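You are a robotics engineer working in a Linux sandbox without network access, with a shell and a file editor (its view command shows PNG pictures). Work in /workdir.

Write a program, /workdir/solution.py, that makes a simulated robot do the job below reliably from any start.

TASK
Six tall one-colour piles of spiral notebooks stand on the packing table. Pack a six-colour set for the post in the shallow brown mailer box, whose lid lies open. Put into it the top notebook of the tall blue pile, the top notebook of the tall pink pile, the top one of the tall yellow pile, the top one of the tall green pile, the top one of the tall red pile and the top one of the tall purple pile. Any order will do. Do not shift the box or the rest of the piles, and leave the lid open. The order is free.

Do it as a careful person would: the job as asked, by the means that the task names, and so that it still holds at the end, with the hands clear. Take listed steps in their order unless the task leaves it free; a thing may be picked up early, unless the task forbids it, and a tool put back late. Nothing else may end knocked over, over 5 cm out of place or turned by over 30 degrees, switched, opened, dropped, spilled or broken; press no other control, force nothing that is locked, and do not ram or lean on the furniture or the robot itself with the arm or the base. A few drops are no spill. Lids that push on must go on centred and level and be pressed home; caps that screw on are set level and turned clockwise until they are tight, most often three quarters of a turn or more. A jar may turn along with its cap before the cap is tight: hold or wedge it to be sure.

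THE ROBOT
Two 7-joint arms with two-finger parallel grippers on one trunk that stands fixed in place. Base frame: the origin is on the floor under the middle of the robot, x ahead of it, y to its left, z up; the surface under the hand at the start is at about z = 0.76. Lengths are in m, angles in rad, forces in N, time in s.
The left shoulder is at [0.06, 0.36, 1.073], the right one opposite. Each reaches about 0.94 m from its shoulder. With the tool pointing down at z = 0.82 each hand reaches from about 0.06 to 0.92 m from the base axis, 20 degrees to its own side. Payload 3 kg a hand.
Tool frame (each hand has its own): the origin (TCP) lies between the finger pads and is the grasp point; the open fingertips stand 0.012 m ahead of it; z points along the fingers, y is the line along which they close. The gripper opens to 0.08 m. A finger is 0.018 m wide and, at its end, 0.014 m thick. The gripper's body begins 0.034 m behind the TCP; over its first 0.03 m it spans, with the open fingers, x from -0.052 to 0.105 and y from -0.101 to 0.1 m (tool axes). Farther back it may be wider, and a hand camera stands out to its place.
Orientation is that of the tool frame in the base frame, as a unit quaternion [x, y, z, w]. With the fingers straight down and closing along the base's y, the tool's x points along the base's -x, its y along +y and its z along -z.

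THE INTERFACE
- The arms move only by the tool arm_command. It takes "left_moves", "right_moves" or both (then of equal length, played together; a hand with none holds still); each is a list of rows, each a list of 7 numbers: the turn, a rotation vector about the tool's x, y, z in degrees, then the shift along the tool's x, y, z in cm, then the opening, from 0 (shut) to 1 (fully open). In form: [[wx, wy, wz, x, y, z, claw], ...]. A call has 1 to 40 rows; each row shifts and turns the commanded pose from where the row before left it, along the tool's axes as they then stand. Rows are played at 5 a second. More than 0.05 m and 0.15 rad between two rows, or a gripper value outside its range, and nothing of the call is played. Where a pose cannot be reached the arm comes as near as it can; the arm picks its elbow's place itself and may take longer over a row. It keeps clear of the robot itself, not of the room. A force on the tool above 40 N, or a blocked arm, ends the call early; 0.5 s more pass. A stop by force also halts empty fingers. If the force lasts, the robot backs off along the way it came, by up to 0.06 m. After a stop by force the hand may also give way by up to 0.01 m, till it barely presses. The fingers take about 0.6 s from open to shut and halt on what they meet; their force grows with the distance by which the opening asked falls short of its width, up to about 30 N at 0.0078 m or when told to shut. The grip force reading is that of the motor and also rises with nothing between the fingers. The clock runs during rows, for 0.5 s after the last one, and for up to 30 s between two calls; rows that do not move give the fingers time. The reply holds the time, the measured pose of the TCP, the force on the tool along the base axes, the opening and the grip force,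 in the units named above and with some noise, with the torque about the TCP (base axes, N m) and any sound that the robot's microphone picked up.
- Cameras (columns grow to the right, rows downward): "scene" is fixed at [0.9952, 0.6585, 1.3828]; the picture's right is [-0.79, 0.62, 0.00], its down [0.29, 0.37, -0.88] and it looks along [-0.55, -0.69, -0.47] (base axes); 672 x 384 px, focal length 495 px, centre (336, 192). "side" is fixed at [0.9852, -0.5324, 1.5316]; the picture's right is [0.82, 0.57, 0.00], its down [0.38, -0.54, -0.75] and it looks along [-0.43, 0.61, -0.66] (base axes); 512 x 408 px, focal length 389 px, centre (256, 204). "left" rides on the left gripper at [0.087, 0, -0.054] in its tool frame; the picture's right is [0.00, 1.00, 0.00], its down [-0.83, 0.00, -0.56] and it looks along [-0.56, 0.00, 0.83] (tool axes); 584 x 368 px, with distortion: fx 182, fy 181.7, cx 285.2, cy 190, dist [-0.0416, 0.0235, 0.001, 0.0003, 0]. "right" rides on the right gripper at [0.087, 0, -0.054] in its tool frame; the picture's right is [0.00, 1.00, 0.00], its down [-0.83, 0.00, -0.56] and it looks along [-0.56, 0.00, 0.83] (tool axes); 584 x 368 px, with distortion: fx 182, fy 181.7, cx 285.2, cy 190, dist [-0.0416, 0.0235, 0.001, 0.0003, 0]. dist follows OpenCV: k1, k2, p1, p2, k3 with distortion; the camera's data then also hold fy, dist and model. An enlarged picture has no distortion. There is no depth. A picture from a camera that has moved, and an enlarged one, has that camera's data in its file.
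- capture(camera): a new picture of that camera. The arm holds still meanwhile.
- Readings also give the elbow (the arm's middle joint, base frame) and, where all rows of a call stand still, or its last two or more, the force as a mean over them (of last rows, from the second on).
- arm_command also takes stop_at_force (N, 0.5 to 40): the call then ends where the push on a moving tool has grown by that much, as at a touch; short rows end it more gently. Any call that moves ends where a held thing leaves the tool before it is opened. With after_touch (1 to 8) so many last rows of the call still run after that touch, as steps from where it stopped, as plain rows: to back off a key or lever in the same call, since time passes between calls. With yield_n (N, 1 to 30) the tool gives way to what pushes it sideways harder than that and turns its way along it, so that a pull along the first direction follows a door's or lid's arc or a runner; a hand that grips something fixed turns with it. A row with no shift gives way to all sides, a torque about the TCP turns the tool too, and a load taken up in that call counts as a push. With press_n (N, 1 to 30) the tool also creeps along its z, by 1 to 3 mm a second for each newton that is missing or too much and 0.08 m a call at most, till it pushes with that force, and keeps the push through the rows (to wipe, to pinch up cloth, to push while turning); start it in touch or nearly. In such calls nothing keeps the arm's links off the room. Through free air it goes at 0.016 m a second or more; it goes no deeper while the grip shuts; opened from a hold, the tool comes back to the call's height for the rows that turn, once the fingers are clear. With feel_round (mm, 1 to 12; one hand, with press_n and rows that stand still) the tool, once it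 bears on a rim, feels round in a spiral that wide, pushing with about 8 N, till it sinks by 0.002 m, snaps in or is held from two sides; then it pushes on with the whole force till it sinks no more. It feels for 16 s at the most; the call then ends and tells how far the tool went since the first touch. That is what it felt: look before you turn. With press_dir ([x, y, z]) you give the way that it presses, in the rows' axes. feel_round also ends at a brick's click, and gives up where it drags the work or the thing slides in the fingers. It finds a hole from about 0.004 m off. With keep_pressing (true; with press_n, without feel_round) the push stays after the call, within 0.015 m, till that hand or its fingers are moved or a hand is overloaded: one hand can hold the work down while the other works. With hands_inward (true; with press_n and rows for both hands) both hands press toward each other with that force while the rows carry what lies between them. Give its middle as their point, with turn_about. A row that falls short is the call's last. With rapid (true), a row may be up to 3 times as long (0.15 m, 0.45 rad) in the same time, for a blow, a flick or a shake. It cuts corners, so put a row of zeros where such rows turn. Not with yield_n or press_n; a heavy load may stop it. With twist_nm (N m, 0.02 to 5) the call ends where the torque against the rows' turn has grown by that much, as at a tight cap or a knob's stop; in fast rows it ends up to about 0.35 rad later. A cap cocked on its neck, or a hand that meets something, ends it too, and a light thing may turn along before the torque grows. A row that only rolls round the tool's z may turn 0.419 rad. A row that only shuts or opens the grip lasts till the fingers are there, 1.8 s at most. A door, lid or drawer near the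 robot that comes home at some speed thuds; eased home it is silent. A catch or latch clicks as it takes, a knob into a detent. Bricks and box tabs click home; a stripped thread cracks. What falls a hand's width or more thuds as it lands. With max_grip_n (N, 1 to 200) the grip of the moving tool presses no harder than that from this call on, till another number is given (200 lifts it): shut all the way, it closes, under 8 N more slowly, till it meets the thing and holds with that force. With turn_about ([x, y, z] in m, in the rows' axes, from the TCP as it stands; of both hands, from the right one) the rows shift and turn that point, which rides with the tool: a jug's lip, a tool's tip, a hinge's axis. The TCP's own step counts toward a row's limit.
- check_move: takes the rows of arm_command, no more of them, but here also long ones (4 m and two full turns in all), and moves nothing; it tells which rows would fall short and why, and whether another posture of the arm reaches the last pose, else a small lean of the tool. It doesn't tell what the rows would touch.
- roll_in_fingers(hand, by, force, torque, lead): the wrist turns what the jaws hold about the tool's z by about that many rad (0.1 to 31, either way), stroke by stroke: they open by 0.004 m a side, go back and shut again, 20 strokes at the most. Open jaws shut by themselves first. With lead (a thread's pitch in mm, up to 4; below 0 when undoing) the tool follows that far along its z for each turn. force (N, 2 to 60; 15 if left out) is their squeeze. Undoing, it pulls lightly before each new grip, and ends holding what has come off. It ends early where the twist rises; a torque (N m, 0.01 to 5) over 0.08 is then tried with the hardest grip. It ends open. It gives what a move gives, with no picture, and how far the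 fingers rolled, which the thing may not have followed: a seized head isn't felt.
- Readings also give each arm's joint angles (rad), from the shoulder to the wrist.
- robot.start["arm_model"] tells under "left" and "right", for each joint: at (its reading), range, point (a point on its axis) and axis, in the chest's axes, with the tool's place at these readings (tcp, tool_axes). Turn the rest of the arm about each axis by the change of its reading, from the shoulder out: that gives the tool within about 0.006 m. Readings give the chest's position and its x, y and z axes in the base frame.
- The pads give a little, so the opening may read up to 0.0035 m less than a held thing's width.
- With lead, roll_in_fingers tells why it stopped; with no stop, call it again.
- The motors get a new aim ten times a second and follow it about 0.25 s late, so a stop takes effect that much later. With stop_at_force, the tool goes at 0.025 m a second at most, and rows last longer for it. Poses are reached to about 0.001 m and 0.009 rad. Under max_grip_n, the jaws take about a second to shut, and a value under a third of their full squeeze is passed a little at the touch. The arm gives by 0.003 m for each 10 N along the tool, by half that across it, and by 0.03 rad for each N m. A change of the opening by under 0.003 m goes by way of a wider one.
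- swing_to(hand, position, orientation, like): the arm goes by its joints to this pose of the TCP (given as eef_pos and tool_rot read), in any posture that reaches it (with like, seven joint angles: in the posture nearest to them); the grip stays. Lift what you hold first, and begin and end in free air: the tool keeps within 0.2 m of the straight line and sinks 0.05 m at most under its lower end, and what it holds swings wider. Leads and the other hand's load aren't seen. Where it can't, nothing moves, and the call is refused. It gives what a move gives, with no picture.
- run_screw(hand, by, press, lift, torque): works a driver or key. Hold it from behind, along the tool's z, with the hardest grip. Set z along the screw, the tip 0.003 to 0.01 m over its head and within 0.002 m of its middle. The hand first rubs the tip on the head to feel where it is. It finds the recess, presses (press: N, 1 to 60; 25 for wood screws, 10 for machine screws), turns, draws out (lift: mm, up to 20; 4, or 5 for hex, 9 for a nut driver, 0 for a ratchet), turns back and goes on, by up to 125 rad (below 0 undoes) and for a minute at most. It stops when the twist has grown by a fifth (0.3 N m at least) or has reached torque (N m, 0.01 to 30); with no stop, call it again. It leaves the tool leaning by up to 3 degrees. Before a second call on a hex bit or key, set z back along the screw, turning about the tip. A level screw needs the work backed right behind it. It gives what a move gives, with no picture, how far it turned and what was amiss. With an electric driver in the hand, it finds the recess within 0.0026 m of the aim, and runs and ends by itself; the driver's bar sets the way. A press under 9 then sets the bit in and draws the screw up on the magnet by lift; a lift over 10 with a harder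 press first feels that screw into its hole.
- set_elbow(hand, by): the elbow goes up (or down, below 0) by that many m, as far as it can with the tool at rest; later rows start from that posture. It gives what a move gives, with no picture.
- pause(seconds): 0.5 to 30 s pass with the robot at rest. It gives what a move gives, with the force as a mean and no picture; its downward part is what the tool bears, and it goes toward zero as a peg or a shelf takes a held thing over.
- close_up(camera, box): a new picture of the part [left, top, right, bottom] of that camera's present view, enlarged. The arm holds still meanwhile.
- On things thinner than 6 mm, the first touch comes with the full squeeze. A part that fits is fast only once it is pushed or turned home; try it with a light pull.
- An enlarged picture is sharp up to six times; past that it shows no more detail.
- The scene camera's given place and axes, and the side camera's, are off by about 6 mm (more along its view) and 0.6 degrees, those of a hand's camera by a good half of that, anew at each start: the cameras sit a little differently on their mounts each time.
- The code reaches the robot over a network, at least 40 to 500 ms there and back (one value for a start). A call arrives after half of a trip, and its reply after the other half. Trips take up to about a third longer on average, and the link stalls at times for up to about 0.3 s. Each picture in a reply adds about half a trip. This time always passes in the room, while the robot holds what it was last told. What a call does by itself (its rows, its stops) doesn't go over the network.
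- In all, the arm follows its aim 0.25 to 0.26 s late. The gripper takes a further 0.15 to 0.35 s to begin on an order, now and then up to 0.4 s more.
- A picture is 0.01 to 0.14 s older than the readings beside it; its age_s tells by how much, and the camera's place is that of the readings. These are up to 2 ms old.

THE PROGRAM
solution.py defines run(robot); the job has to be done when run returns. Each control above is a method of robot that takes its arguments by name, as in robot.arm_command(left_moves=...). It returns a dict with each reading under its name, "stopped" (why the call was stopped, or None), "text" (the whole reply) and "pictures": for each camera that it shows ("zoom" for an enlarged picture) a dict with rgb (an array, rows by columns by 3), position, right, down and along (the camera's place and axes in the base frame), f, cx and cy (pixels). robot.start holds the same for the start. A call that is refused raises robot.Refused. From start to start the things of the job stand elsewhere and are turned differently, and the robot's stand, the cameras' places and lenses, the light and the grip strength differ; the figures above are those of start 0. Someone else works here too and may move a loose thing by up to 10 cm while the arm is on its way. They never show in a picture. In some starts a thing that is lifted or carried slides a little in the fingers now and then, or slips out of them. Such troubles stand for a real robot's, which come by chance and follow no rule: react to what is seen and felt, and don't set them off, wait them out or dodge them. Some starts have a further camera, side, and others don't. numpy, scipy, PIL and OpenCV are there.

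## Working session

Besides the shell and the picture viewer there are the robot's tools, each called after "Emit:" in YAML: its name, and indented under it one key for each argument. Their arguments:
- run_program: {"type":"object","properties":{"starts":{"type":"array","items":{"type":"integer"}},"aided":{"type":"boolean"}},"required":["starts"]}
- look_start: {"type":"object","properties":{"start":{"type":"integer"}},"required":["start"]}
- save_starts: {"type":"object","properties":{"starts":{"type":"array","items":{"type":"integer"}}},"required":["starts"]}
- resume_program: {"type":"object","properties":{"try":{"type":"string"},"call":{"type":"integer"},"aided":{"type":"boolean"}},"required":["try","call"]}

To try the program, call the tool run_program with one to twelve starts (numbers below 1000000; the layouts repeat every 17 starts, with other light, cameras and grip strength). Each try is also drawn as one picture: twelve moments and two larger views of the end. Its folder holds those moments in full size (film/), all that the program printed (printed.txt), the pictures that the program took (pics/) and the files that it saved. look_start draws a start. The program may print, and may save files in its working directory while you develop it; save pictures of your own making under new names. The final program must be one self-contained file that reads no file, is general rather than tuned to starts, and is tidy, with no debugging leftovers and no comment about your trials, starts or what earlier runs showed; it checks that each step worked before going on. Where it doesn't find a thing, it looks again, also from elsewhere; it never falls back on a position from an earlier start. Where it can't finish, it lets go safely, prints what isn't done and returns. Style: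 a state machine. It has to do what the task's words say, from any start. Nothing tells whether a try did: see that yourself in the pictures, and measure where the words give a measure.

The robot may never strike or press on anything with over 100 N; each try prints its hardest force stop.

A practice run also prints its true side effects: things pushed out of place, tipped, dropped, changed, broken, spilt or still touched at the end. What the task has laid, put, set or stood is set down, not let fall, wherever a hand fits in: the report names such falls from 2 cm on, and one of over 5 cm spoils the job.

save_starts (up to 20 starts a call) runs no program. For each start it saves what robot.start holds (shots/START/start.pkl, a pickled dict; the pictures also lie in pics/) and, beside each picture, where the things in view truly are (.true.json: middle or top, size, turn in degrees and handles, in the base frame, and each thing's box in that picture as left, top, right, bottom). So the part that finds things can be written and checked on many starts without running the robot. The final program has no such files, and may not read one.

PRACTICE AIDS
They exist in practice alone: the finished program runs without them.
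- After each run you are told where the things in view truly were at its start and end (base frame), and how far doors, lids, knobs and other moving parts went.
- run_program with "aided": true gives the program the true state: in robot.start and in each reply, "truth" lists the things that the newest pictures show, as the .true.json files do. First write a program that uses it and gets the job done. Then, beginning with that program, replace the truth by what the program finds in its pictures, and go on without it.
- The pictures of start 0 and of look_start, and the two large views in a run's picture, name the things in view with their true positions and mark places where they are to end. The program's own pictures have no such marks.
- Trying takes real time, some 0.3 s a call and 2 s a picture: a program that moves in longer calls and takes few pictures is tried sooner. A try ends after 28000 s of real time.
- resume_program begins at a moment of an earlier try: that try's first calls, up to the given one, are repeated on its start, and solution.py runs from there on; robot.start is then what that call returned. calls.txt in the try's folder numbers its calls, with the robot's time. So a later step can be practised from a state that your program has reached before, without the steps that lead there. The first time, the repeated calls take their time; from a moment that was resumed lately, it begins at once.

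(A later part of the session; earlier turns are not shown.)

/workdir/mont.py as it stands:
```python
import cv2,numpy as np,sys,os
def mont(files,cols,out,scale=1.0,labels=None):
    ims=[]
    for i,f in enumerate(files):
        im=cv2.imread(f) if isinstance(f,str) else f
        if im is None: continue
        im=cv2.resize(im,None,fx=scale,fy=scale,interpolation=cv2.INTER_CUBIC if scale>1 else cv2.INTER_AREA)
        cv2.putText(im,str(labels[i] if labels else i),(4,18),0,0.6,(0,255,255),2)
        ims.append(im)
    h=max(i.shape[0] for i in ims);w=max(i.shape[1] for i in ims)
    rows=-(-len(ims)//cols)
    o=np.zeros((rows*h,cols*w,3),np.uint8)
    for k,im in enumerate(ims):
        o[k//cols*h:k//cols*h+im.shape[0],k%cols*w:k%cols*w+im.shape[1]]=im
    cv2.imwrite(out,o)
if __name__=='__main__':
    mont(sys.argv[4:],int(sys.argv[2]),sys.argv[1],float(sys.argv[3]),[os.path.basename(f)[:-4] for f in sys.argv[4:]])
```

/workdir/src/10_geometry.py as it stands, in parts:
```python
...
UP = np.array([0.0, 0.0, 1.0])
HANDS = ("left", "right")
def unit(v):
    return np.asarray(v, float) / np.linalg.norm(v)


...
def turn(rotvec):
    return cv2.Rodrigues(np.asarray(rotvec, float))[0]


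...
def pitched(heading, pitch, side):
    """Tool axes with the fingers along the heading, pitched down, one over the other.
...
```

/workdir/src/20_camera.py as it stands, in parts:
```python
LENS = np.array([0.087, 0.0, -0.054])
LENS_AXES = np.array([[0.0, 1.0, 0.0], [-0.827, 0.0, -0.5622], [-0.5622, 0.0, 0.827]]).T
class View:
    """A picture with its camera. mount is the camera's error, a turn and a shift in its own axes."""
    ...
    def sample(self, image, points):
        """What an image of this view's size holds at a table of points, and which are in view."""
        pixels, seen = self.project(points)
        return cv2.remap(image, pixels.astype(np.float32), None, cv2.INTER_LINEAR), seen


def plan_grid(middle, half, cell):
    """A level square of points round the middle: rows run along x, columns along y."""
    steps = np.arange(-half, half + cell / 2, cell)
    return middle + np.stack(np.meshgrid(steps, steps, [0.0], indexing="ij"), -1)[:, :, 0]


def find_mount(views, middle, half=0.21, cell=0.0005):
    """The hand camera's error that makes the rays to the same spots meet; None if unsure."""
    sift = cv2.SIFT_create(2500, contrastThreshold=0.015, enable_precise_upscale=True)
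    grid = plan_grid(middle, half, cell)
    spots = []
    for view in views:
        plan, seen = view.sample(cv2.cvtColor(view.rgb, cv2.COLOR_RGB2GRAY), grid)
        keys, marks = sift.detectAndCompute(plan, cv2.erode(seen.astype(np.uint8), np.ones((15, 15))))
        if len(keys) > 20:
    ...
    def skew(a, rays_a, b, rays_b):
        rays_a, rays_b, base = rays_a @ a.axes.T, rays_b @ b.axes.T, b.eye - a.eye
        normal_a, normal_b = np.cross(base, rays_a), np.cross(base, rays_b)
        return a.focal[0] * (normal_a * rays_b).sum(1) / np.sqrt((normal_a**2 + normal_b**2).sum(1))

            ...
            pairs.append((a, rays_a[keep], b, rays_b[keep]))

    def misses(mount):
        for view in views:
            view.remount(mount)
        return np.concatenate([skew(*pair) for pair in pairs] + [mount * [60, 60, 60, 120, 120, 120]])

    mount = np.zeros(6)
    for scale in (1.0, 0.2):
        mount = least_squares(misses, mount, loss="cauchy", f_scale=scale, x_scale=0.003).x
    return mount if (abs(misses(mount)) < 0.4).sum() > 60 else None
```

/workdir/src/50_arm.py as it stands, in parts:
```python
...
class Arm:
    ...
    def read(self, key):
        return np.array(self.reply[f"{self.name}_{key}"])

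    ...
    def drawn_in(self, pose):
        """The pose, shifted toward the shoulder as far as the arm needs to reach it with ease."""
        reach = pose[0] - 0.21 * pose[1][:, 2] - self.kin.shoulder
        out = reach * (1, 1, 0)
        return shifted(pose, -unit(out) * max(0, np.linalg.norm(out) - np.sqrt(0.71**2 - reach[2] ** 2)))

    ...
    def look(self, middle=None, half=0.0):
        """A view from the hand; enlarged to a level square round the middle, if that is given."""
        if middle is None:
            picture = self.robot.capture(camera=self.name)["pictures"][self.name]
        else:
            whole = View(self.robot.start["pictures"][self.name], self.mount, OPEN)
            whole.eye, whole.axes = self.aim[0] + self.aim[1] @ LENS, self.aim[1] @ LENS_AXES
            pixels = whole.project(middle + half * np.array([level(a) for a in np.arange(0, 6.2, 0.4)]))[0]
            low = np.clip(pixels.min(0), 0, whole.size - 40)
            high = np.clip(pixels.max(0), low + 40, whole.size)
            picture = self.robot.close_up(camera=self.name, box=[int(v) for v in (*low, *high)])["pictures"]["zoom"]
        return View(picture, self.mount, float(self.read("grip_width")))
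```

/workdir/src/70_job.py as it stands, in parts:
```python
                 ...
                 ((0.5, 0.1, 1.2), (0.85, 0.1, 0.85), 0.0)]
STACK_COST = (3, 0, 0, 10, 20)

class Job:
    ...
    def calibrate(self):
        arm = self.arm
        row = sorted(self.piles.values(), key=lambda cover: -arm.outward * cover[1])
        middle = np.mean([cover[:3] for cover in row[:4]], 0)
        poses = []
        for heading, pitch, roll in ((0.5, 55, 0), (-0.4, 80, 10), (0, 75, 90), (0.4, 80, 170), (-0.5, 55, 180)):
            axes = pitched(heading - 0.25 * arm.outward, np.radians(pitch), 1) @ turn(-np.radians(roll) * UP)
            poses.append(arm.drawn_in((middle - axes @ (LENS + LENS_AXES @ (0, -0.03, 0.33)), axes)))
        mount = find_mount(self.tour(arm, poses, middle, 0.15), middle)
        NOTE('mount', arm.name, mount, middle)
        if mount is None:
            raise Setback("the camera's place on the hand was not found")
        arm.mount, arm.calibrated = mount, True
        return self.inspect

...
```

```bash
cd /workdir && cat > dev.py <<'E'
import pickle,glob,sys,time,re
for f in sorted(glob.glob('/workdir/src/[1-6]*.py')): exec(compile(open(f).read(),f,'exec'))
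from mont import mont
np.set_printoptions(precision=1,suppress=True,linewidth=200)
def raw(d): return pickle.load(open(d+'/rec.pkl','rb'))
def bgr(v): return v.rgb[...,::-1].copy()
def calviews(rec,h): return [View(r[2],np.zeros(6)) for r in rec if r[0]=='calibrate' and r[1]==h],([r[2] for r in rec if r[0]=='middle' and r[1]==h]+[None])[0]
E
cat > t5.py <<'E'
exec(open('dev.py').read())
rec=raw('runs/010_start8'); ims=[]
for h in HANDS:
    vs,mid=calviews(rec,h); ims+=[bgr(v) for v in vs]; print([v.focal[0] for v in vs])
    ims+=[v.sample(bgr(v),plan_grid(mid,0.2,0.0007))[0][100:472] for v in vs]
mont(ims,5,'v/a.png',0.66)
E
python3 t5.py
```

```text
[np.float64(415.6), np.float64(440.3), np.float64(500.1), np.float64(425.6), np.float64(413.5)]
[np.float64(410.3), np.float64(426.1), np.float64(507.6), np.float64(437.4), np.float64(410.7)]
```

View /workdir/v/a.png

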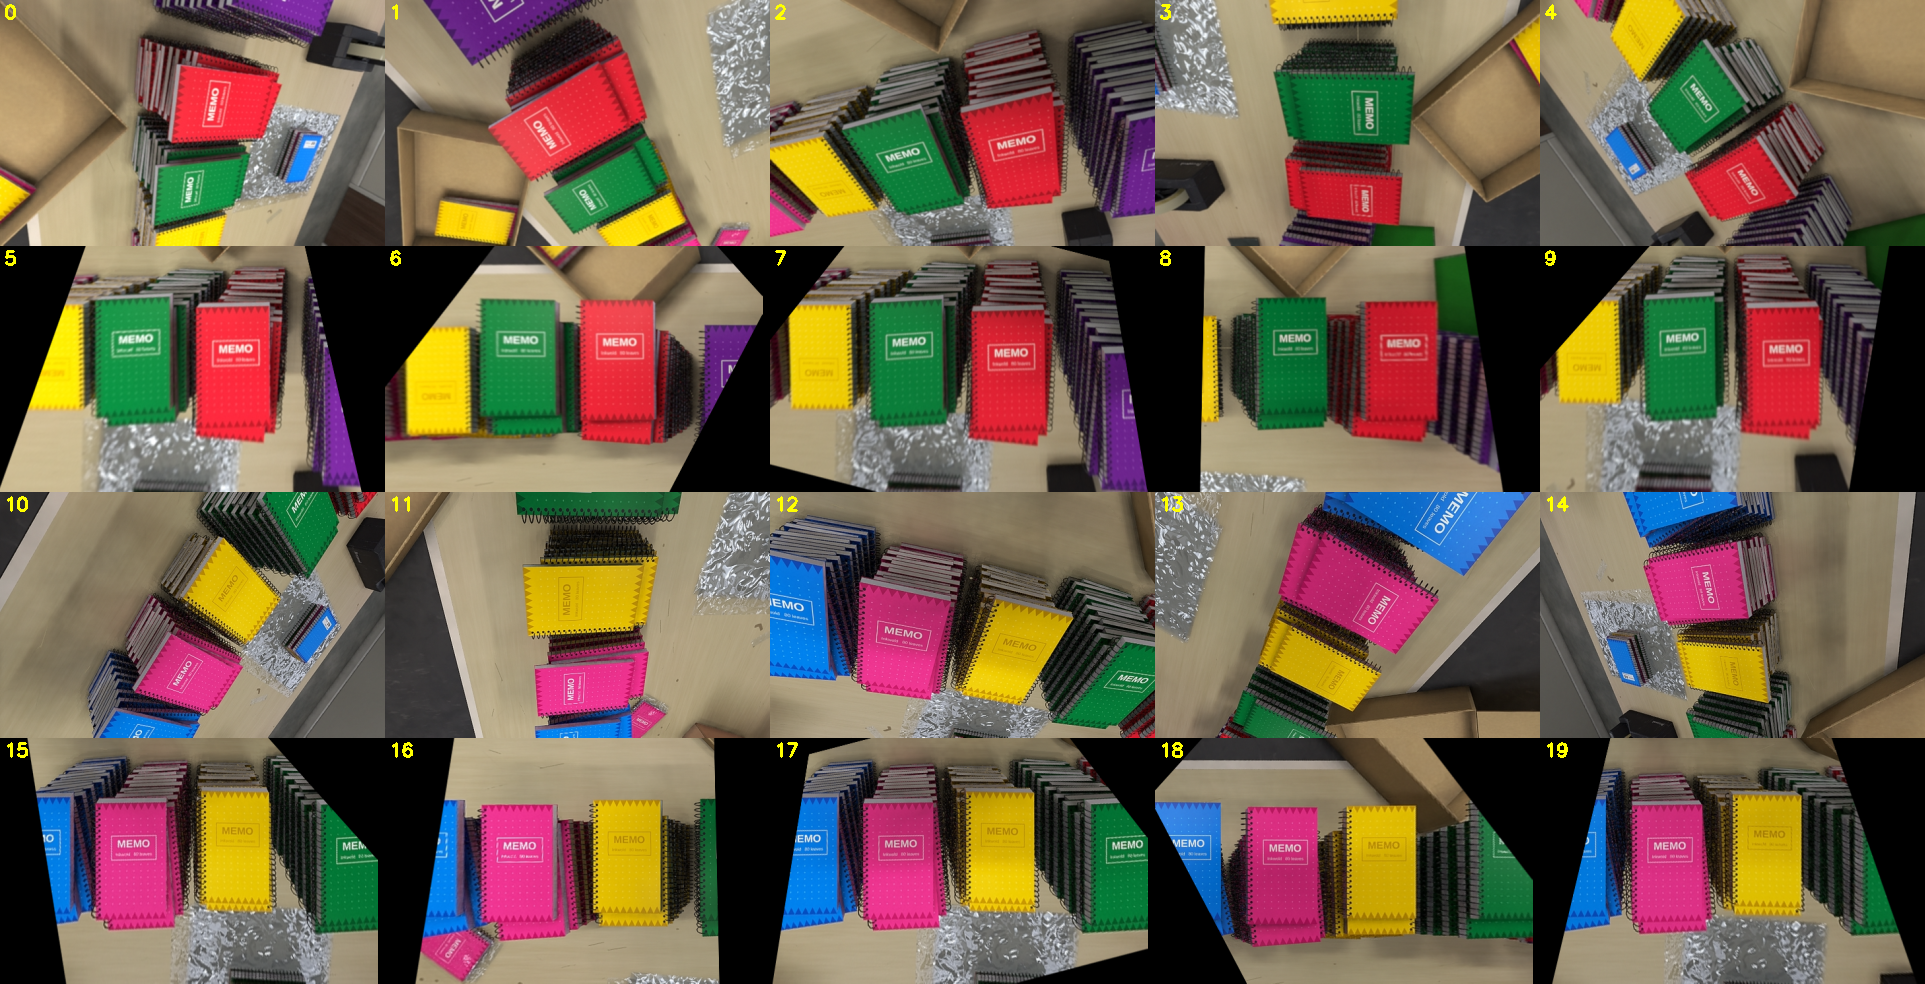

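```bash
cd /workdir && cat > t6.py <<'E'
exec(open('dev.py').read())
src=open('src/20_camera.py').read(); src=src[src.index('def find_mount'):]
src=src.replace("    return mount if","""    r=least_squares(misses, mount, loss="cauchy", f_scale=0.2, x_scale=0.003)
    print('sd',1000*0.25*np.sqrt(np.diag(np.linalg.inv(r.jac.T@r.jac))))
    print([(len(p[1]),int((abs(skew(*p))<0.4).sum()),round(float(np.median(skew(*p))),2)) for p in pairs if len(p[1])])
    return mount if""")
for gate in ('5','20'):
  exec(src.replace('< 5)','< %s)'%gate))
  for d in ('runs/010_start8','runs/010_start14'):
    rec=raw(d)
    for h in HANDS:
        vs,mid=calviews(rec,h)
        if vs:
            print(d,h); print('  close',1000*find_mount(vs,mid))
E
python3 t6.py; cat runs/010_start8/calls.txt | sed -n 15,24p | cut -c1-250
```

```text
runs/010_start8 left
sd [0.4 0.5 1.6 0.1 0.2 1.5]
[(72, 54, -0.06), (172, 124, 0.03), (26, 21, 0.03), (106, 72, 0.06), (47, 40, -0.12), (29, 21, 0.11), (2, 0, 9.46), (46, 38, -0.09), (247, 163, 0.07), (36, 27, 0.05)]
  close [  3.  -10.2   2.9   2.   -3.1  -6.3]
runs/010_start8 right
sd [0.4 0.5 1.4 0.1 0.2 1.2]
[(44, 34, -0.11), (197, 148, 0.02), (35, 29, -0.07), (123, 83, -0.05), (24, 16, 0.13), (54, 38, -0.01), (57, 43, -0.04), (45, 28, 0.18), (168, 133, -0.02), (82, 57, 0.14)]
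  close [-2.7 -0.2 -2.2  0.7  0.8 -0.7]
runs/010_start14 left
sd [0.4 0.6 1.6 0.1 0.2 1.5]
[(73, 63, -0.06), (174, 145, 0.02), (31, 24, -0.12), (41, 2, -5.61), (10, 3, -0.5), (6, 0, -5.19), (9, 0, -6.07), (7, 1, -2.75), (147, 68, -0.12), (37, 24, 0.25)]
  close [-7.1 11.2  6.5 -0.7 -0.8  3.1]
runs/010_start8 left
sd [0.4 0.5 1.5 0.1 0.2 1.4]
[(84, 55, -0.07), (244, 125, 0.06), (42, 21, 0.06), (207, 73, 0.1), (60, 40, -0.11), (44, 21, 0.04), (33, 20, 0.06), (63, 38, -0.1), (304, 162, 0.04), (52, 27, 0.05)]
  close [ 2.5 -9.6  1.6  1.8 -3.3 -5.8]
runs/010_start8 right
sd [0.4 0.5 1.4 0.1 0.2 1.2]
[(59, 34, -0.11), (290, 147, -0.0), (53, 28, -0.07), (172, 83, -0.04), (42, 16, 0.06), (93, 38, -0.02), (84, 43, -0.02), (72, 28, 0.19), (214, 133, -0.01), (124, 57, 0.19)]
  close [-2.7 -0.2 -2.2  0.7  0.8 -0.6]
runs/010_start14 left
sd [0.4 0.4 1.2 0.1 0.2 0.7]
[(85, 46, -0.34), (223, 137, -0.02), (45, 24, 0.07), (201, 51, -0.59), (63, 29, -0.07), (59, 34, -0.14), (46, 22, -0.38), (81, 50, -0.03), (341, 95, -0.63), (54, 28, 0.1)]
  close [-12.6  14.5   3.8  -1.   -1.2  -3.8]
15 30.7 s swing_to
16 30.8 s close_up
17 33.7 s swing_to
18 33.8 s close_up
19 36.7 s swing_to
20 36.8 s close_up
21 40.5 s swing_to
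22 40.6 s close_up
23 43.5 s swing_to
24 43.6 s close_up
```

```bash
cd /workdir && cat > t7.py <<'E'
exec(open('dev.py').read())
np.set_printoptions(precision=2)
rng=np.random.default_rng(1)
X=np.array([(rng.normal(0,0.02),s*0.055+rng.normal(0,0.02),0) for s in(-1,1) for _ in range(15)])
def cams(D):
    out=[]
    for h,p,r,t in D:
        A=pitched(h,np.radians(p),1)@turn(-np.radians(r)*UP); C=A@LENS_AXES; e=-C@t; out.append((e,C,e-A@LENS,e-A@LENS-0.21*A[:,2]))
    return out
def ev(D,show=False):
    cs=cams(D); n=len(cs); rays=[(X-e)@C for e,C,_,_ in cs]; rays=[r/np.linalg.norm(r,axis=1,keepdims=True) for r in rays]
    def res(m):
        v=[(e+C@mm[3:],r@(C@turn(mm[:3])).T) for (e,C,_,_),r,mm in zip(cs,rays,m.reshape(n,6))]; o=[]
        for (ea,a),(eb,b) in itertools.combinations(v,2):
            na,nb=np.cross(eb-ea,a),np.cross(eb-ea,b); o.append(420*(na*b).sum(1)/np.sqrt((na**2+nb**2).sum(1)))
        return np.concatenate(o)
    J=np.array([res(1e-6*k)/1e-6 for k in np.eye(6*n)]).T; Jm=J.reshape(-1,n,6).sum(1); P=np.linalg.pinv(Jm)
    S=P@J*np.tile([4e-4]*3+[2e-4]*3,n); cov=S@S.T+0.3**2*P@P.T
    out=[]
    for x in([-0.05,0.02,0.1],[-0.15,-0.1,0.28]):
        G=np.hstack([np.cross(np.eye(3),x).T,np.eye(3)]); out.append(1000*np.sqrt(np.diag(G@cov@G.T)))
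    if show: print(*out,'\n  tcp z',[round(c[2][2],2) for c in cs],'wrist x',[round(c[3][0],2) for c in cs],'elev',[round(np.degrees(np.arcsin(unit(c[0])[2]))) for c in cs])
    return out
t=(0,-0.03,0.33)
ev([(0.5,55,0,t),(-0.4,80,10,t),(0,75,90,t),(0.4,80,170,t),(-0.5,55,180,t)],1)
def sym(L,mid): return L+mid+[(-h,p,180-r,(-t[0],t[1],t[2])) for h,p,r,t in L]
ev(sym([(0,40,0,(-0.17,-0.03,0.18)),(0,85,0,(0.15,-0.1,0.28))],[(0,70,90,(0,-0.15,0.25))]),1)
ev(sym([(0,40,0,(-0.17,-0.03,0.18)),(0,85,0,(0.15,-0.1,0.28))],[]),1)
ev(sym([(0,40,0,(-0.17,-0.03,0.18)),(0,88,0,(0.2,-0.03,0.3))],[]),1)
ev(sym([(0.5,40,0,(-0.17,-0.03,0.18)),(-0.5,40,0,(-0.17,-0.03,0.18))],[]),1)
ev(sym([(0,40,0,(-0.17,-0.03,0.18)),(0,80,90,(0.18,-0.08,0.25))],[]),1)
ev(sym([(0,35,0,(-0.19,-0.1,0.16)),(0,88,0,(0.2,-0.03,0.3))],[]),1)
ev(sym([(0,35,0,(-0.19,-0.1,0.16)),(0,88,0,(0.2,-0.03,0.3)),(0,80,90,(0.18,-0.08,0.25))],[]),1)
ev(sym([(0,40,0,(-0.17,-0.03,0.18)),(0,88,0,(0.2,-0.1,0.28)),(0,80,90,(0.18,-0.08,0.25))],[]),1)
E
python3 t7.py | sed 's/np.float64//g'
```

```text
[0.74 1.61 6.69] [0.72 1.25 7.17] 
  tcp z [(0.19), (0.23), (0.21), (0.23), (0.19)] wrist x [(-0.26), (-0.05), (-0.19), (-0.05), (-0.26)] elev [46, 58, 46, 58, 46]
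[0.35 0.69 0.65] [0.14 0.65 0.74] 
  tcp z [(0.2), (0.22), (0.25), (0.2), (0.22)] wrist x [(-0.14), (-0.19), (-0.09), (-0.14), (-0.19)] elev [72, 55, 67, 72, 55]
[0.26 2.52 3.26] [0.15 2.56 3.25] 
  tcp z [(0.2), (0.22), (0.2), (0.22)] wrist x [(-0.14), (-0.19), (-0.14), (-0.19)] elev [72, 55, 72, 55]
[0.38 2.13 3.44] [0.2  2.13 3.43] 
  tcp z [(0.2), (0.2), (0.2), (0.2)] wrist x [(-0.14), (-0.21), (-0.14), (-0.21)] elev [72, 45, 72, 45]
[0.21 0.59 0.7 ] [0.14 0.7  0.71] 
  tcp z [(0.2), (0.2), (0.2), (0.2)] wrist x [(-0.12), (-0.13), (-0.12), (-0.13)] elev [72, 72, 72, 72]
[0.33 0.26 0.48] [0.22 0.25 0.52] 
  tcp z [(0.2), (0.2), (0.2), (0.2)] wrist x [(-0.14), (-0.06), (-0.14), (-0.06)] elev [72, 48, 72, 48]
[0.37 1.09 1.56] [0.2  1.11 1.54] 
  tcp z [(0.23), (0.2), (0.23), (0.2)] wrist x [(-0.17), (-0.21), (-0.17), (-0.21)] elev [80, 45, 80, 45]
[0.37 0.28 0.45] [0.18 0.24 0.51] 
  tcp z [(0.23), (0.2), (0.2), (0.23), (0.2), (0.2)] wrist x [(-0.17), (-0.21), (-0.06), (-0.17), (-0.21), (-0.06)] elev [80, 45, 48, 80, 45, 48]
[0.33 0.29 0.49] [0.16 0.25 0.55] 
  tcp z [(0.2), (0.23), (0.2), (0.2), (0.23), (0.2)] wrist x [(-0.14), (-0.22), (-0.06), (-0.14), (-0.22), (-0.06)] elev [72, 52, 48, 72, 52, 48]
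```

```bash
cd /workdir && cat >> t7.py <<'E'
print('opt')
def mk(v): return sym([(round(a[0],1),round(a[1]*10)*5+60,round(a[2]*10)*10,(round(a[3]*.2,2),round(a[4]*.2,2),round(a[5]*.2,2))) for a in v.reshape(-1,6)],[])
def cost(v):
    D=mk(v); pen=0
    for (e,C,tcp,w),d in zip(cams(D),D):
        t=d[3]; pen+=50*max(0,0.17-tcp[2])+50*max(0,w[0]+0.17)+50*max(0,w[2]-0.42)+20*max(0,0.77-unit(e)[2])+5*max(0,abs(t[0])/t[2]-0.9)+5*max(0,t[1]/t[2]+0.1)+5*max(0,-t[1]/t[2]-0.55)+5*max(0,abs(d[0])-0.6)+0.1*max(0,35-d[1])+0.1*max(0,d[1]-90)+0.1*max(0,-d[2]-10)
    if pen>1: return 10+pen
    return np.linalg.norm(ev(D)[0])+pen
v=np.array([0.4,-.4,0,-.8,-.15,.95, -0.4,-.4,0,-.8,-.15,.95, 0,.1,.9,.4,-.6,1.2]); c=cost(v); t0=time.time()
while time.time()-t0<100:
    u=v+rng.normal(0,0.1,18)*(rng.random(18)<0.3); cu=cost(u)
    if cu<c: v,c=u,cu
D=mk(v); print(c,D[:3]); ev(D,1); print([ev(D[:i]+D[i+1:])[0] for i in range(3)])
E
OMP_NUM_THREADS=1 python3 t7.py | sed 's/np.float64//g' | tail -5
```

```text
opt
0.4448212472439576 [((0.5), 45, 20, ((-0.21), (-0.03), (0.28))), ((-0.4), 35, -10, ((-0.12), (-0.1), (0.19))), ((-0.6), 65, 50, ((0.03), (-0.13), (0.26)))]
[0.21 0.28 0.27] [0.11 0.29 0.31] 
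  tcp z [(0.27), (0.18), (0.22), (0.27), (0.18), (0.22)] wrist x [(-0.19), (-0.25), (-0.17), (-0.19), (-0.25), (-0.17)] elev [54, 65, 55, 54, 65, 55]
[array([0.21, 0.43, 0.33]), array([0.28, 0.41, 0.34]), array([0.29, 0.35, 0.33])]
```

```bash
cd /workdir && python3 - <<'E'
s=open('src/70_job.py').read()
a=s.index("        poses = []\n        for heading, pitch, roll"); b=s.index("        mount = find_mount")
s=s[:a]+'''        poses = []
        for side in (1, -1):
            for heading, pitch, roll, spot in CALIBRATION_VIEWS[::side]:
                axes = pitched(side * heading, np.radians(pitch), side) @ turn(-side * np.radians(roll) * UP)
                offset = axes @ (LENS + LENS_AXES @ np.multiply(spot, (side, 1, 1)))
                poses.append(arm.drawn_in((middle - offset, axes)))
'''+s[b:]
s=s.replace("STACK_COST =",'''CALIBRATION_VIEWS = [(-0.4, 38, -10, (-0.12, -0.1, 0.2)), (-0.6, 65, 50, (0.03, -0.13, 0.26)),
                     (0.5, 45, 20, (-0.21, -0.03, 0.28))]
STACK_COST =''',1)
open('src/70_job.py','w').write(s)
s=open('src/50_arm.py').read()
s=s.replace('''        if middle is None:
            picture''','''        self.reply = self.robot.pause(seconds=0.5)
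        if middle is None:
            picture''')
open('src/50_arm.py','w').write(s)
s=open('src/20_camera.py').read()
s=s.replace("< 5) &","< 25) &").replace("for scale in (1.0, 0.2)","for scale in (4.0, 1.0, 0.3)")
open('src/20_camera.py','w').write(s)
E
sed -n 28,45p runs/010_start14/calls.txt; python3 - <<'E'
exec(open('dev.py').read())
rec=raw('runs/010_start14')
mont([r[2]['rgb'][...,::-1].copy() for r in rec if r[0]=='regroup'],3,'v/a.png',1)
E
```

```text
28 59.0 s close_up
29 60.7 s arm_command
30 60.9 s close_up
31 64.2 s arm_command
32 66.9 s arm_command
33 69.2 s arm_command
34 70.5 s arm_command
35 73.2 s arm_command
36 78.9 s swing_to
37 80.6 s arm_command
38 81.5 s arm_command
39 87.0 s swing_to
40 87.2 s capture
41 89.9 s swing_to
42 90.1 s capture
43 94.3 s swing_to
44 94.5 s capture
```

View /workdir/v/a.png

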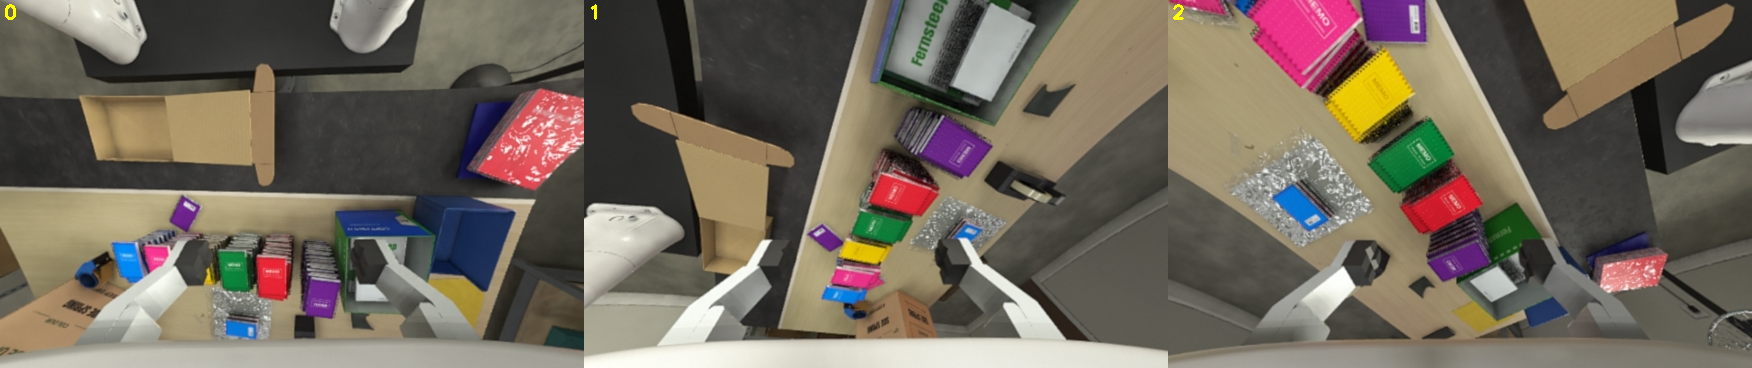

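```bash
cd /workdir && ls && wc -l src/*.py && cat src/00*.py src/10_geometry.py src/20_camera.py src/30_books.py 2>/dev/null
```

```text
__pycache__
an1.py
build.sh
dev.py
devwrap.py
exp
kin1.py
last.sh
mock.py
mont.py
pics
pr.sh
runs
shots
showrec.py
solution.py
src
start0
t1.py
t2.py
t3.py
t4.py
t5.py
t6.py
t7.py
v
   91 src/10_geometry.py
   98 src/20_camera.py
   98 src/30_books.py
  102 src/40_box.py
  168 src/50_arm.py
   66 src/60_ways.py
  254 src/70_job.py
  877 total
import itertools

import cv2
import numpy as np
from scipy.optimize import least_squares
from scipy.spatial.transform import Rotation

UP = np.array([0.0, 0.0, 1.0])
HANDS = ("left", "right")


def unit(v):
    return np.asarray(v, float) / np.linalg.norm(v)


def level(angle):
    """The horizontal unit vector with this heading."""
    return np.array([np.cos(angle), np.sin(angle), 0.0])


def turn(rotvec):
    return cv2.Rodrigues(np.asarray(rotvec, float))[0]


def turn_of(matrix):
    return Rotation.from_matrix(matrix).as_rotvec()


def pitched(heading, pitch, side):
    """Tool axes with the fingers along the heading, pitched down, one over the other.

    side is +1 with the hand camera on the left of the heading and -1 on its right.
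    """
    z = level(heading) * np.cos(pitch) - UP * np.sin(pitch)
    x = side * level(heading + np.pi / 2)
    return np.column_stack([x, np.cross(z, x), z])


class Kinematics:
    """One arm's joints; every method works on a whole batch of postures at once."""

    def __init__(self, model, chest_position, chest_axes):
        chest = np.array(chest_axes).T
        self.zero = np.array(model["at"])
        self.low, self.high = np.array(model["range"]).T
        self.points = np.array(model["point"] + [model["tcp"]]) @ chest.T + chest_position
        self.axes = np.array([unit(a) for a in model["axis"]]) @ chest.T
        self.tool = chest @ np.array(model["tool_axes"]).T
        self.cross = np.array([np.cross(np.eye(3), a) for a in self.axes])
        self.shoulder = self.points[0]

    def forward(self, q):
        """The joints' points with the TCP last, the joints' axes and the tool's axes."""
        change = np.atleast_2d(q) - self.zero
        frame = np.tile(np.eye(3), (len(change), 1, 1))
        points, axes = [np.tile(self.points[0], (len(change), 1))], []
        for j, k in enumerate(self.cross):
            axes.append(frame @ self.axes[j])
            angle = change[:, j, None, None]
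            frame = frame @ (np.eye(3) + np.sin(angle) * k + (1 - np.cos(angle)) * (k @ k))
            points.append(points[-1] + frame @ (self.points[j + 1] - self.points[j]))
        return np.stack(points, 1), np.stack(axes, 1), frame @ self.tool

    @staticmethod
    def jacobian(points, axes):
        """Rows: shift of the TCP, then its turn as the shift at the end of a 0.3 m lever."""
        shift = np.cross(axes, points[:, 7:] - points[:, :7])
        return np.concatenate([shift, 0.3 * axes], 2).transpose(0, 2, 1)

    def solve(self, q, position, axes, rounds):
        """From each posture, the nearest one that has this tool pose, and whether it does."""
        q = np.array(q, float, ndmin=2)
        for _ in range(rounds + 1):
            points, joint_axes, tool = self.forward(q)
            miss = np.hstack([position - points[:, 7], 0.3 * turn_of(axes @ tool.transpose(0, 2, 1))])
            size = np.linalg.norm(miss, axis=1)
            if size.max() < 2e-4:
                break
            jac = self.jacobian(points, joint_axes)
            normal = jac @ jac.transpose(0, 2, 1) + (1e-5 + 0.3 * size**2)[:, None, None] * np.eye(6)
            step = jac.transpose(0, 2, 1) @ np.linalg.solve(normal, miss[..., None])
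            q = np.clip(q + step[..., 0], self.low, self.high)
        return q, size < 1.5e-3

    def postures(self, position, axes):
        """A spread of the postures that have this tool pose."""
        seeds = np.random.default_rng(0).uniform(self.low, self.high, (160, 7))
        seeds[:, :3] *= 0.5
        q, reached = self.solve(seeds, position, axes, 50)
        q = q[reached]
        return q[np.unique(np.round(q / 0.15), axis=0, return_index=True)[1]]


LENS = np.array([0.087, 0.0, -0.054])
LENS_AXES = np.array([[0.0, 1.0, 0.0], [-0.827, 0.0, -0.5622], [-0.5622, 0.0, 0.827]]).T


class View:
    """A picture with its camera. mount is the camera's error, a turn and a shift in its own axes."""

    def __init__(self, picture, mount, jaws=0.08):
        self.jaws = jaws
        self.rgb = np.ascontiguousarray(picture["rgb"])
        self.size = np.array(self.rgb.shape[1::-1])
        self.focal = np.array([picture["f"], picture.get("fy", picture["f"])])
        self.centre = np.array([picture["cx"], picture["cy"]]) - 0.5
        self.dist = np.array(picture.get("dist", np.zeros(5)), float)
        axes = np.column_stack([picture[name] for name in ("right", "down", "along")])
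        self.given = np.array(picture["position"]), Rotation.from_matrix(axes).as_matrix()
        self.remount(mount)

    def remount(self, mount):
        position, axes = self.given
        self.eye, self.axes = position + axes @ mount[3:], axes @ turn(mount[:3])

    def project(self, points):
        """The pixels of these points, and which of them lie in the picture."""
        local = (points - self.eye) @ self.axes
        depth = np.maximum(local[..., 2], 0.01)
        x, y = local[..., 0] / depth, local[..., 1] / depth
        k1, k2, p1, p2, k3 = self.dist
        r2 = np.minimum(x * x + y * y, 6.0)
        gain = 1 + r2 * (k1 + r2 * (k2 + r2 * k3)) + 2 * (p1 * y + p2 * x)
        u = (x * gain + p2 * r2) * self.focal[0] + self.centre[0]
        v = (y * gain + p1 * r2) * self.focal[1] + self.centre[1]
        seen = (depth > 0.01) & (u > 2) & (v > 2) & (u < self.size[0] - 3) & (v < self.size[1] - 3)
        if self.jaws is not None:
            seen &= ~self.behind_fingers(x, y)
        return np.stack([u, v], -1), seen

    def behind_fingers(self, x, y):
        across = abs(x) - 5.0 * self.jaws
        return (y > 0.78) | ((y > 0.3) & (across > 0.6 * y - 0.38) & (across > -0.1) & (across < 1.4 * y - 0.18))

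    def local_rays(self, pixels):
        flat = (np.array(pixels, float, ndmin=2) - self.centre) / self.focal
        rounds = (cv2.TERM_CRITERIA_COUNT, 20, 0)
        flat = cv2.undistortPointsIter(flat[:, None], np.eye(3), self.dist, None, None, rounds)[:, 0]
        rays = np.column_stack([flat, np.ones(len(flat))])
        return rays / np.linalg.norm(rays, axis=1, keepdims=True)

    def sample(self, image, points):
        """What an image of this view's size holds at a table of points, and which are in view."""
        pixels, seen = self.project(points)
        return cv2.remap(image, pixels.astype(np.float32), None, cv2.INTER_LINEAR), seen


def plan_grid(middle, half, cell):
    """A level square of points round the middle: rows run along x, columns along y."""
    steps = np.arange(-half, half + cell / 2, cell)
    return middle + np.stack(np.meshgrid(steps, steps, [0.0], indexing="ij"), -1)[:, :, 0]


def find_mount(views, middle, half=0.21, cell=0.0005):
    """The hand camera's error that makes the rays to the same spots meet; None if unsure."""
    sift = cv2.SIFT_create(2500, contrastThreshold=0.015, enable_precise_upscale=True)
    grid = plan_grid(middle, half, cell)
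    spots = []
    for view in views:
        plan, seen = view.sample(cv2.cvtColor(view.rgb, cv2.COLOR_RGB2GRAY), grid)
        keys, marks = sift.detectAndCompute(plan, cv2.erode(seen.astype(np.uint8), np.ones((15, 15))))
        if len(keys) > 20:
            points = grid[0, 0] + cell * np.array([(key.pt[1], key.pt[0], 0) for key in keys])
            rays = (points - view.eye) @ view.axes
            spots.append((view, rays / np.linalg.norm(rays, axis=1, keepdims=True), marks))

    def skew(a, rays_a, b, rays_b):
        rays_a, rays_b, base = rays_a @ a.axes.T, rays_b @ b.axes.T, b.eye - a.eye
        normal_a, normal_b = np.cross(base, rays_a), np.cross(base, rays_b)
        return a.focal[0] * (normal_a * rays_b).sum(1) / np.sqrt((normal_a**2 + normal_b**2).sum(1))

    pairs = []
    for (a, rays_a, marks_a), (b, rays_b, marks_b) in itertools.combinations(spots, 2):
        matches = cv2.BFMatcher().knnMatch(marks_a, marks_b, k=2)
        index = np.array([(m.queryIdx, m.trainIdx) for m, n in matches if m.distance < 0.8 * n.distance])
        if len(index):
            rays_a, rays_b = rays_a[index[:, 0]], rays_b[index[:, 1]]
            keep = (abs(skew(a, rays_a, b, rays_b)) < 25) & (np.linalg.norm(rays_a - rays_b, axis=1) > 0.02)
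            pairs.append((a, rays_a[keep], b, rays_b[keep]))

    def misses(mount):
        for view in views:
            view.remount(mount)
        return np.concatenate([skew(*pair) for pair in pairs] + [mount * [60, 60, 60, 120, 120, 120]])

    mount = np.zeros(6)
    for scale in (4.0, 1.0, 0.3):
        mount = least_squares(misses, mount, loss="cauchy", f_scale=scale, x_scale=0.003).x
    return mount if (abs(misses(mount)) < 0.4).sum() > 60 else None


TABLE = 0.76
BOOK_LENGTH, COVER_WIDTH, BOOK_THICKNESS = 0.125, 0.0726, 0.008
HUES = {"blue": (192, 220), "pink": (313, 346), "yellow": (42, 68),
        "green": (125, 160), "red": (347, 370), "purple": (265, 311)}


def tint(view, colour):
    """For each pixel, from 0 to 1, how surely it has this cover's colour."""
    hue, saturation, value = cv2.split(cv2.cvtColor(view.rgb.astype(np.float32) / 255, cv2.COLOR_RGB2HSV))
    low, high = HUES[colour]
    pale = 0.5 if colour == "yellow" else 0.3
    sure = np.clip((saturation - pale) / 0.18, 0, 1) * np.clip((value - 0.12) / 0.1, 0, 1)
    return cv2.GaussianBlur(sure * ((hue - low) % 360 < high - low), (0, 0), 0.7)


def climb(score, start, spread, rounds=14, crowd=200):
    """A random search for the peak of a score that takes a whole batch of guesses."""
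    rng = np.random.default_rng(0)
    best, scatter = np.array(start, float), np.diag(np.square(spread))
    for _ in range(rounds):
        steps = rng.multivariate_normal(0 * best, scatter, crowd)
        good = steps[np.argsort(-score(best + steps))[: crowd // 10]]
        best, scatter = best + good.mean(0), 0.25 * scatter + 0.75 * good.T @ good / len(good)
    return best, float(score(best[None])[0])


def placed(points, poses):
    """Points of a thing at each of its poses: x, y, z, heading and, if given, pitch and roll."""
    angles = np.zeros((len(poses), 3))
    angles[:, : poses.shape[1] - 3] = poses[:, 3:]
    return poses[:, None, :3] + points @ Rotation.from_euler("ZYX", angles).as_matrix().transpose(0, 2, 1)


def cover_outline(out):
    """Points this far outside the cover's near end, its two sides and its far end."""
    run, one = np.linspace(-0.94, 0.94, 12), np.ones(12)
    x, y = BOOK_LENGTH / 2, COVER_WIDTH / 2
    sides = [(-(x + out) * one, y * run), (x * run, (y + out) * one),
             (x * run, -(y + out) * one), ((x + out) * one, y * run)]
    return np.vstack([np.column_stack([a, b, 0 * one]) for a, b in sides])


def cover_score(views, colour, margins):
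    """Scores cover poses by the colour inside the outline and its lack just outside."""
    tints = [tint(view, colour) for view in views]
    edge = np.where(cover_outline(0)[:, 0] < -0.04, 3.0, 1.0)
    edge /= edge.sum() * len(margins)
    points = np.vstack([cover_outline(sign * m) for sign in (-1, 1) for m in margins] + [cover_outline(-0.018)])
    weights = np.concatenate([sign * edge for sign in (1, -1) for _ in margins] + [np.full(48, 0.7 / 48)])

    def score(poses):
        world = placed(points, poses)
        total, count = 0, 0
        for view, image in zip(views, tints):
            values, seen = view.sample(image, world)
            total = total + ((2 * values - 1) * seen) @ weights
            count = count + seen @ abs(weights)
        return total / np.maximum(count, 1.8 * abs(weights).sum())

    return score


def find_cover(views, colour, low, high):
    """The pose of the best cover of this colour between two heights, and its score."""
    heights = np.arange(low, high, 0.008)
    guesses = []
    for view in views:
        _, _, stats, middles = cv2.connectedComponentsWithStats(
            cv2.erode((tint(view, colour) > 0.5).astype(np.uint8), np.ones((3, 3))))
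        for blob in np.argsort(-stats[1:, 4])[:6] + 1:
            ray = view.axes @ view.local_rays(middles[blob])[0]
            if stats[blob, 4] > 25 and ray[2] < -0.2:
                guesses += [(*(view.eye + ray * (z - view.eye[2]) / ray[2]), heading)
                            for z in heights for heading in (-0.8, 0, 0.8, 1.57)]
    if not guesses:
        return None, 0.0
    fit = cover_score(views, colour, (0.003, 0.008))

    def score(poses):
        return fit(poses) - 20 * abs(poses[:, 2] - np.clip(poses[:, 2], low, high))

    guesses = np.array(guesses)
    guesses = guesses[np.argsort(-score(guesses))]
    found = []
    while len(guesses) and len(found) < 3:
        found.append(climb(score, guesses[0], (0.012, 0.012, 0.012, 0.25), 9, 150))
        guesses = guesses[np.linalg.norm(guesses[:, :3] - guesses[0, :3], axis=1) > 0.04]
    return max(found, key=lambda f: f[1])


def fit_cover(views, colour, pose):
    """The exact pose, with pitch and roll, of a cover that lies about there, and its score."""
    pose, _ = climb(cover_score(views, colour, (0.002, 0.005, 0.01)), pose[:4], (0.01, 0.008, 0.008, 0.1), 10, 400)
    fit = cover_score(views, colour, (0.0005, 0.0015, 0.003))
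    return climb(lambda poses: fit(poses) - 3 * (poses[:, 4:] ** 2).sum(1),
                 (*pose, 0, 0), (0.002, 0.002, 0.002, 0.02, 0.02, 0.03), 20)
```

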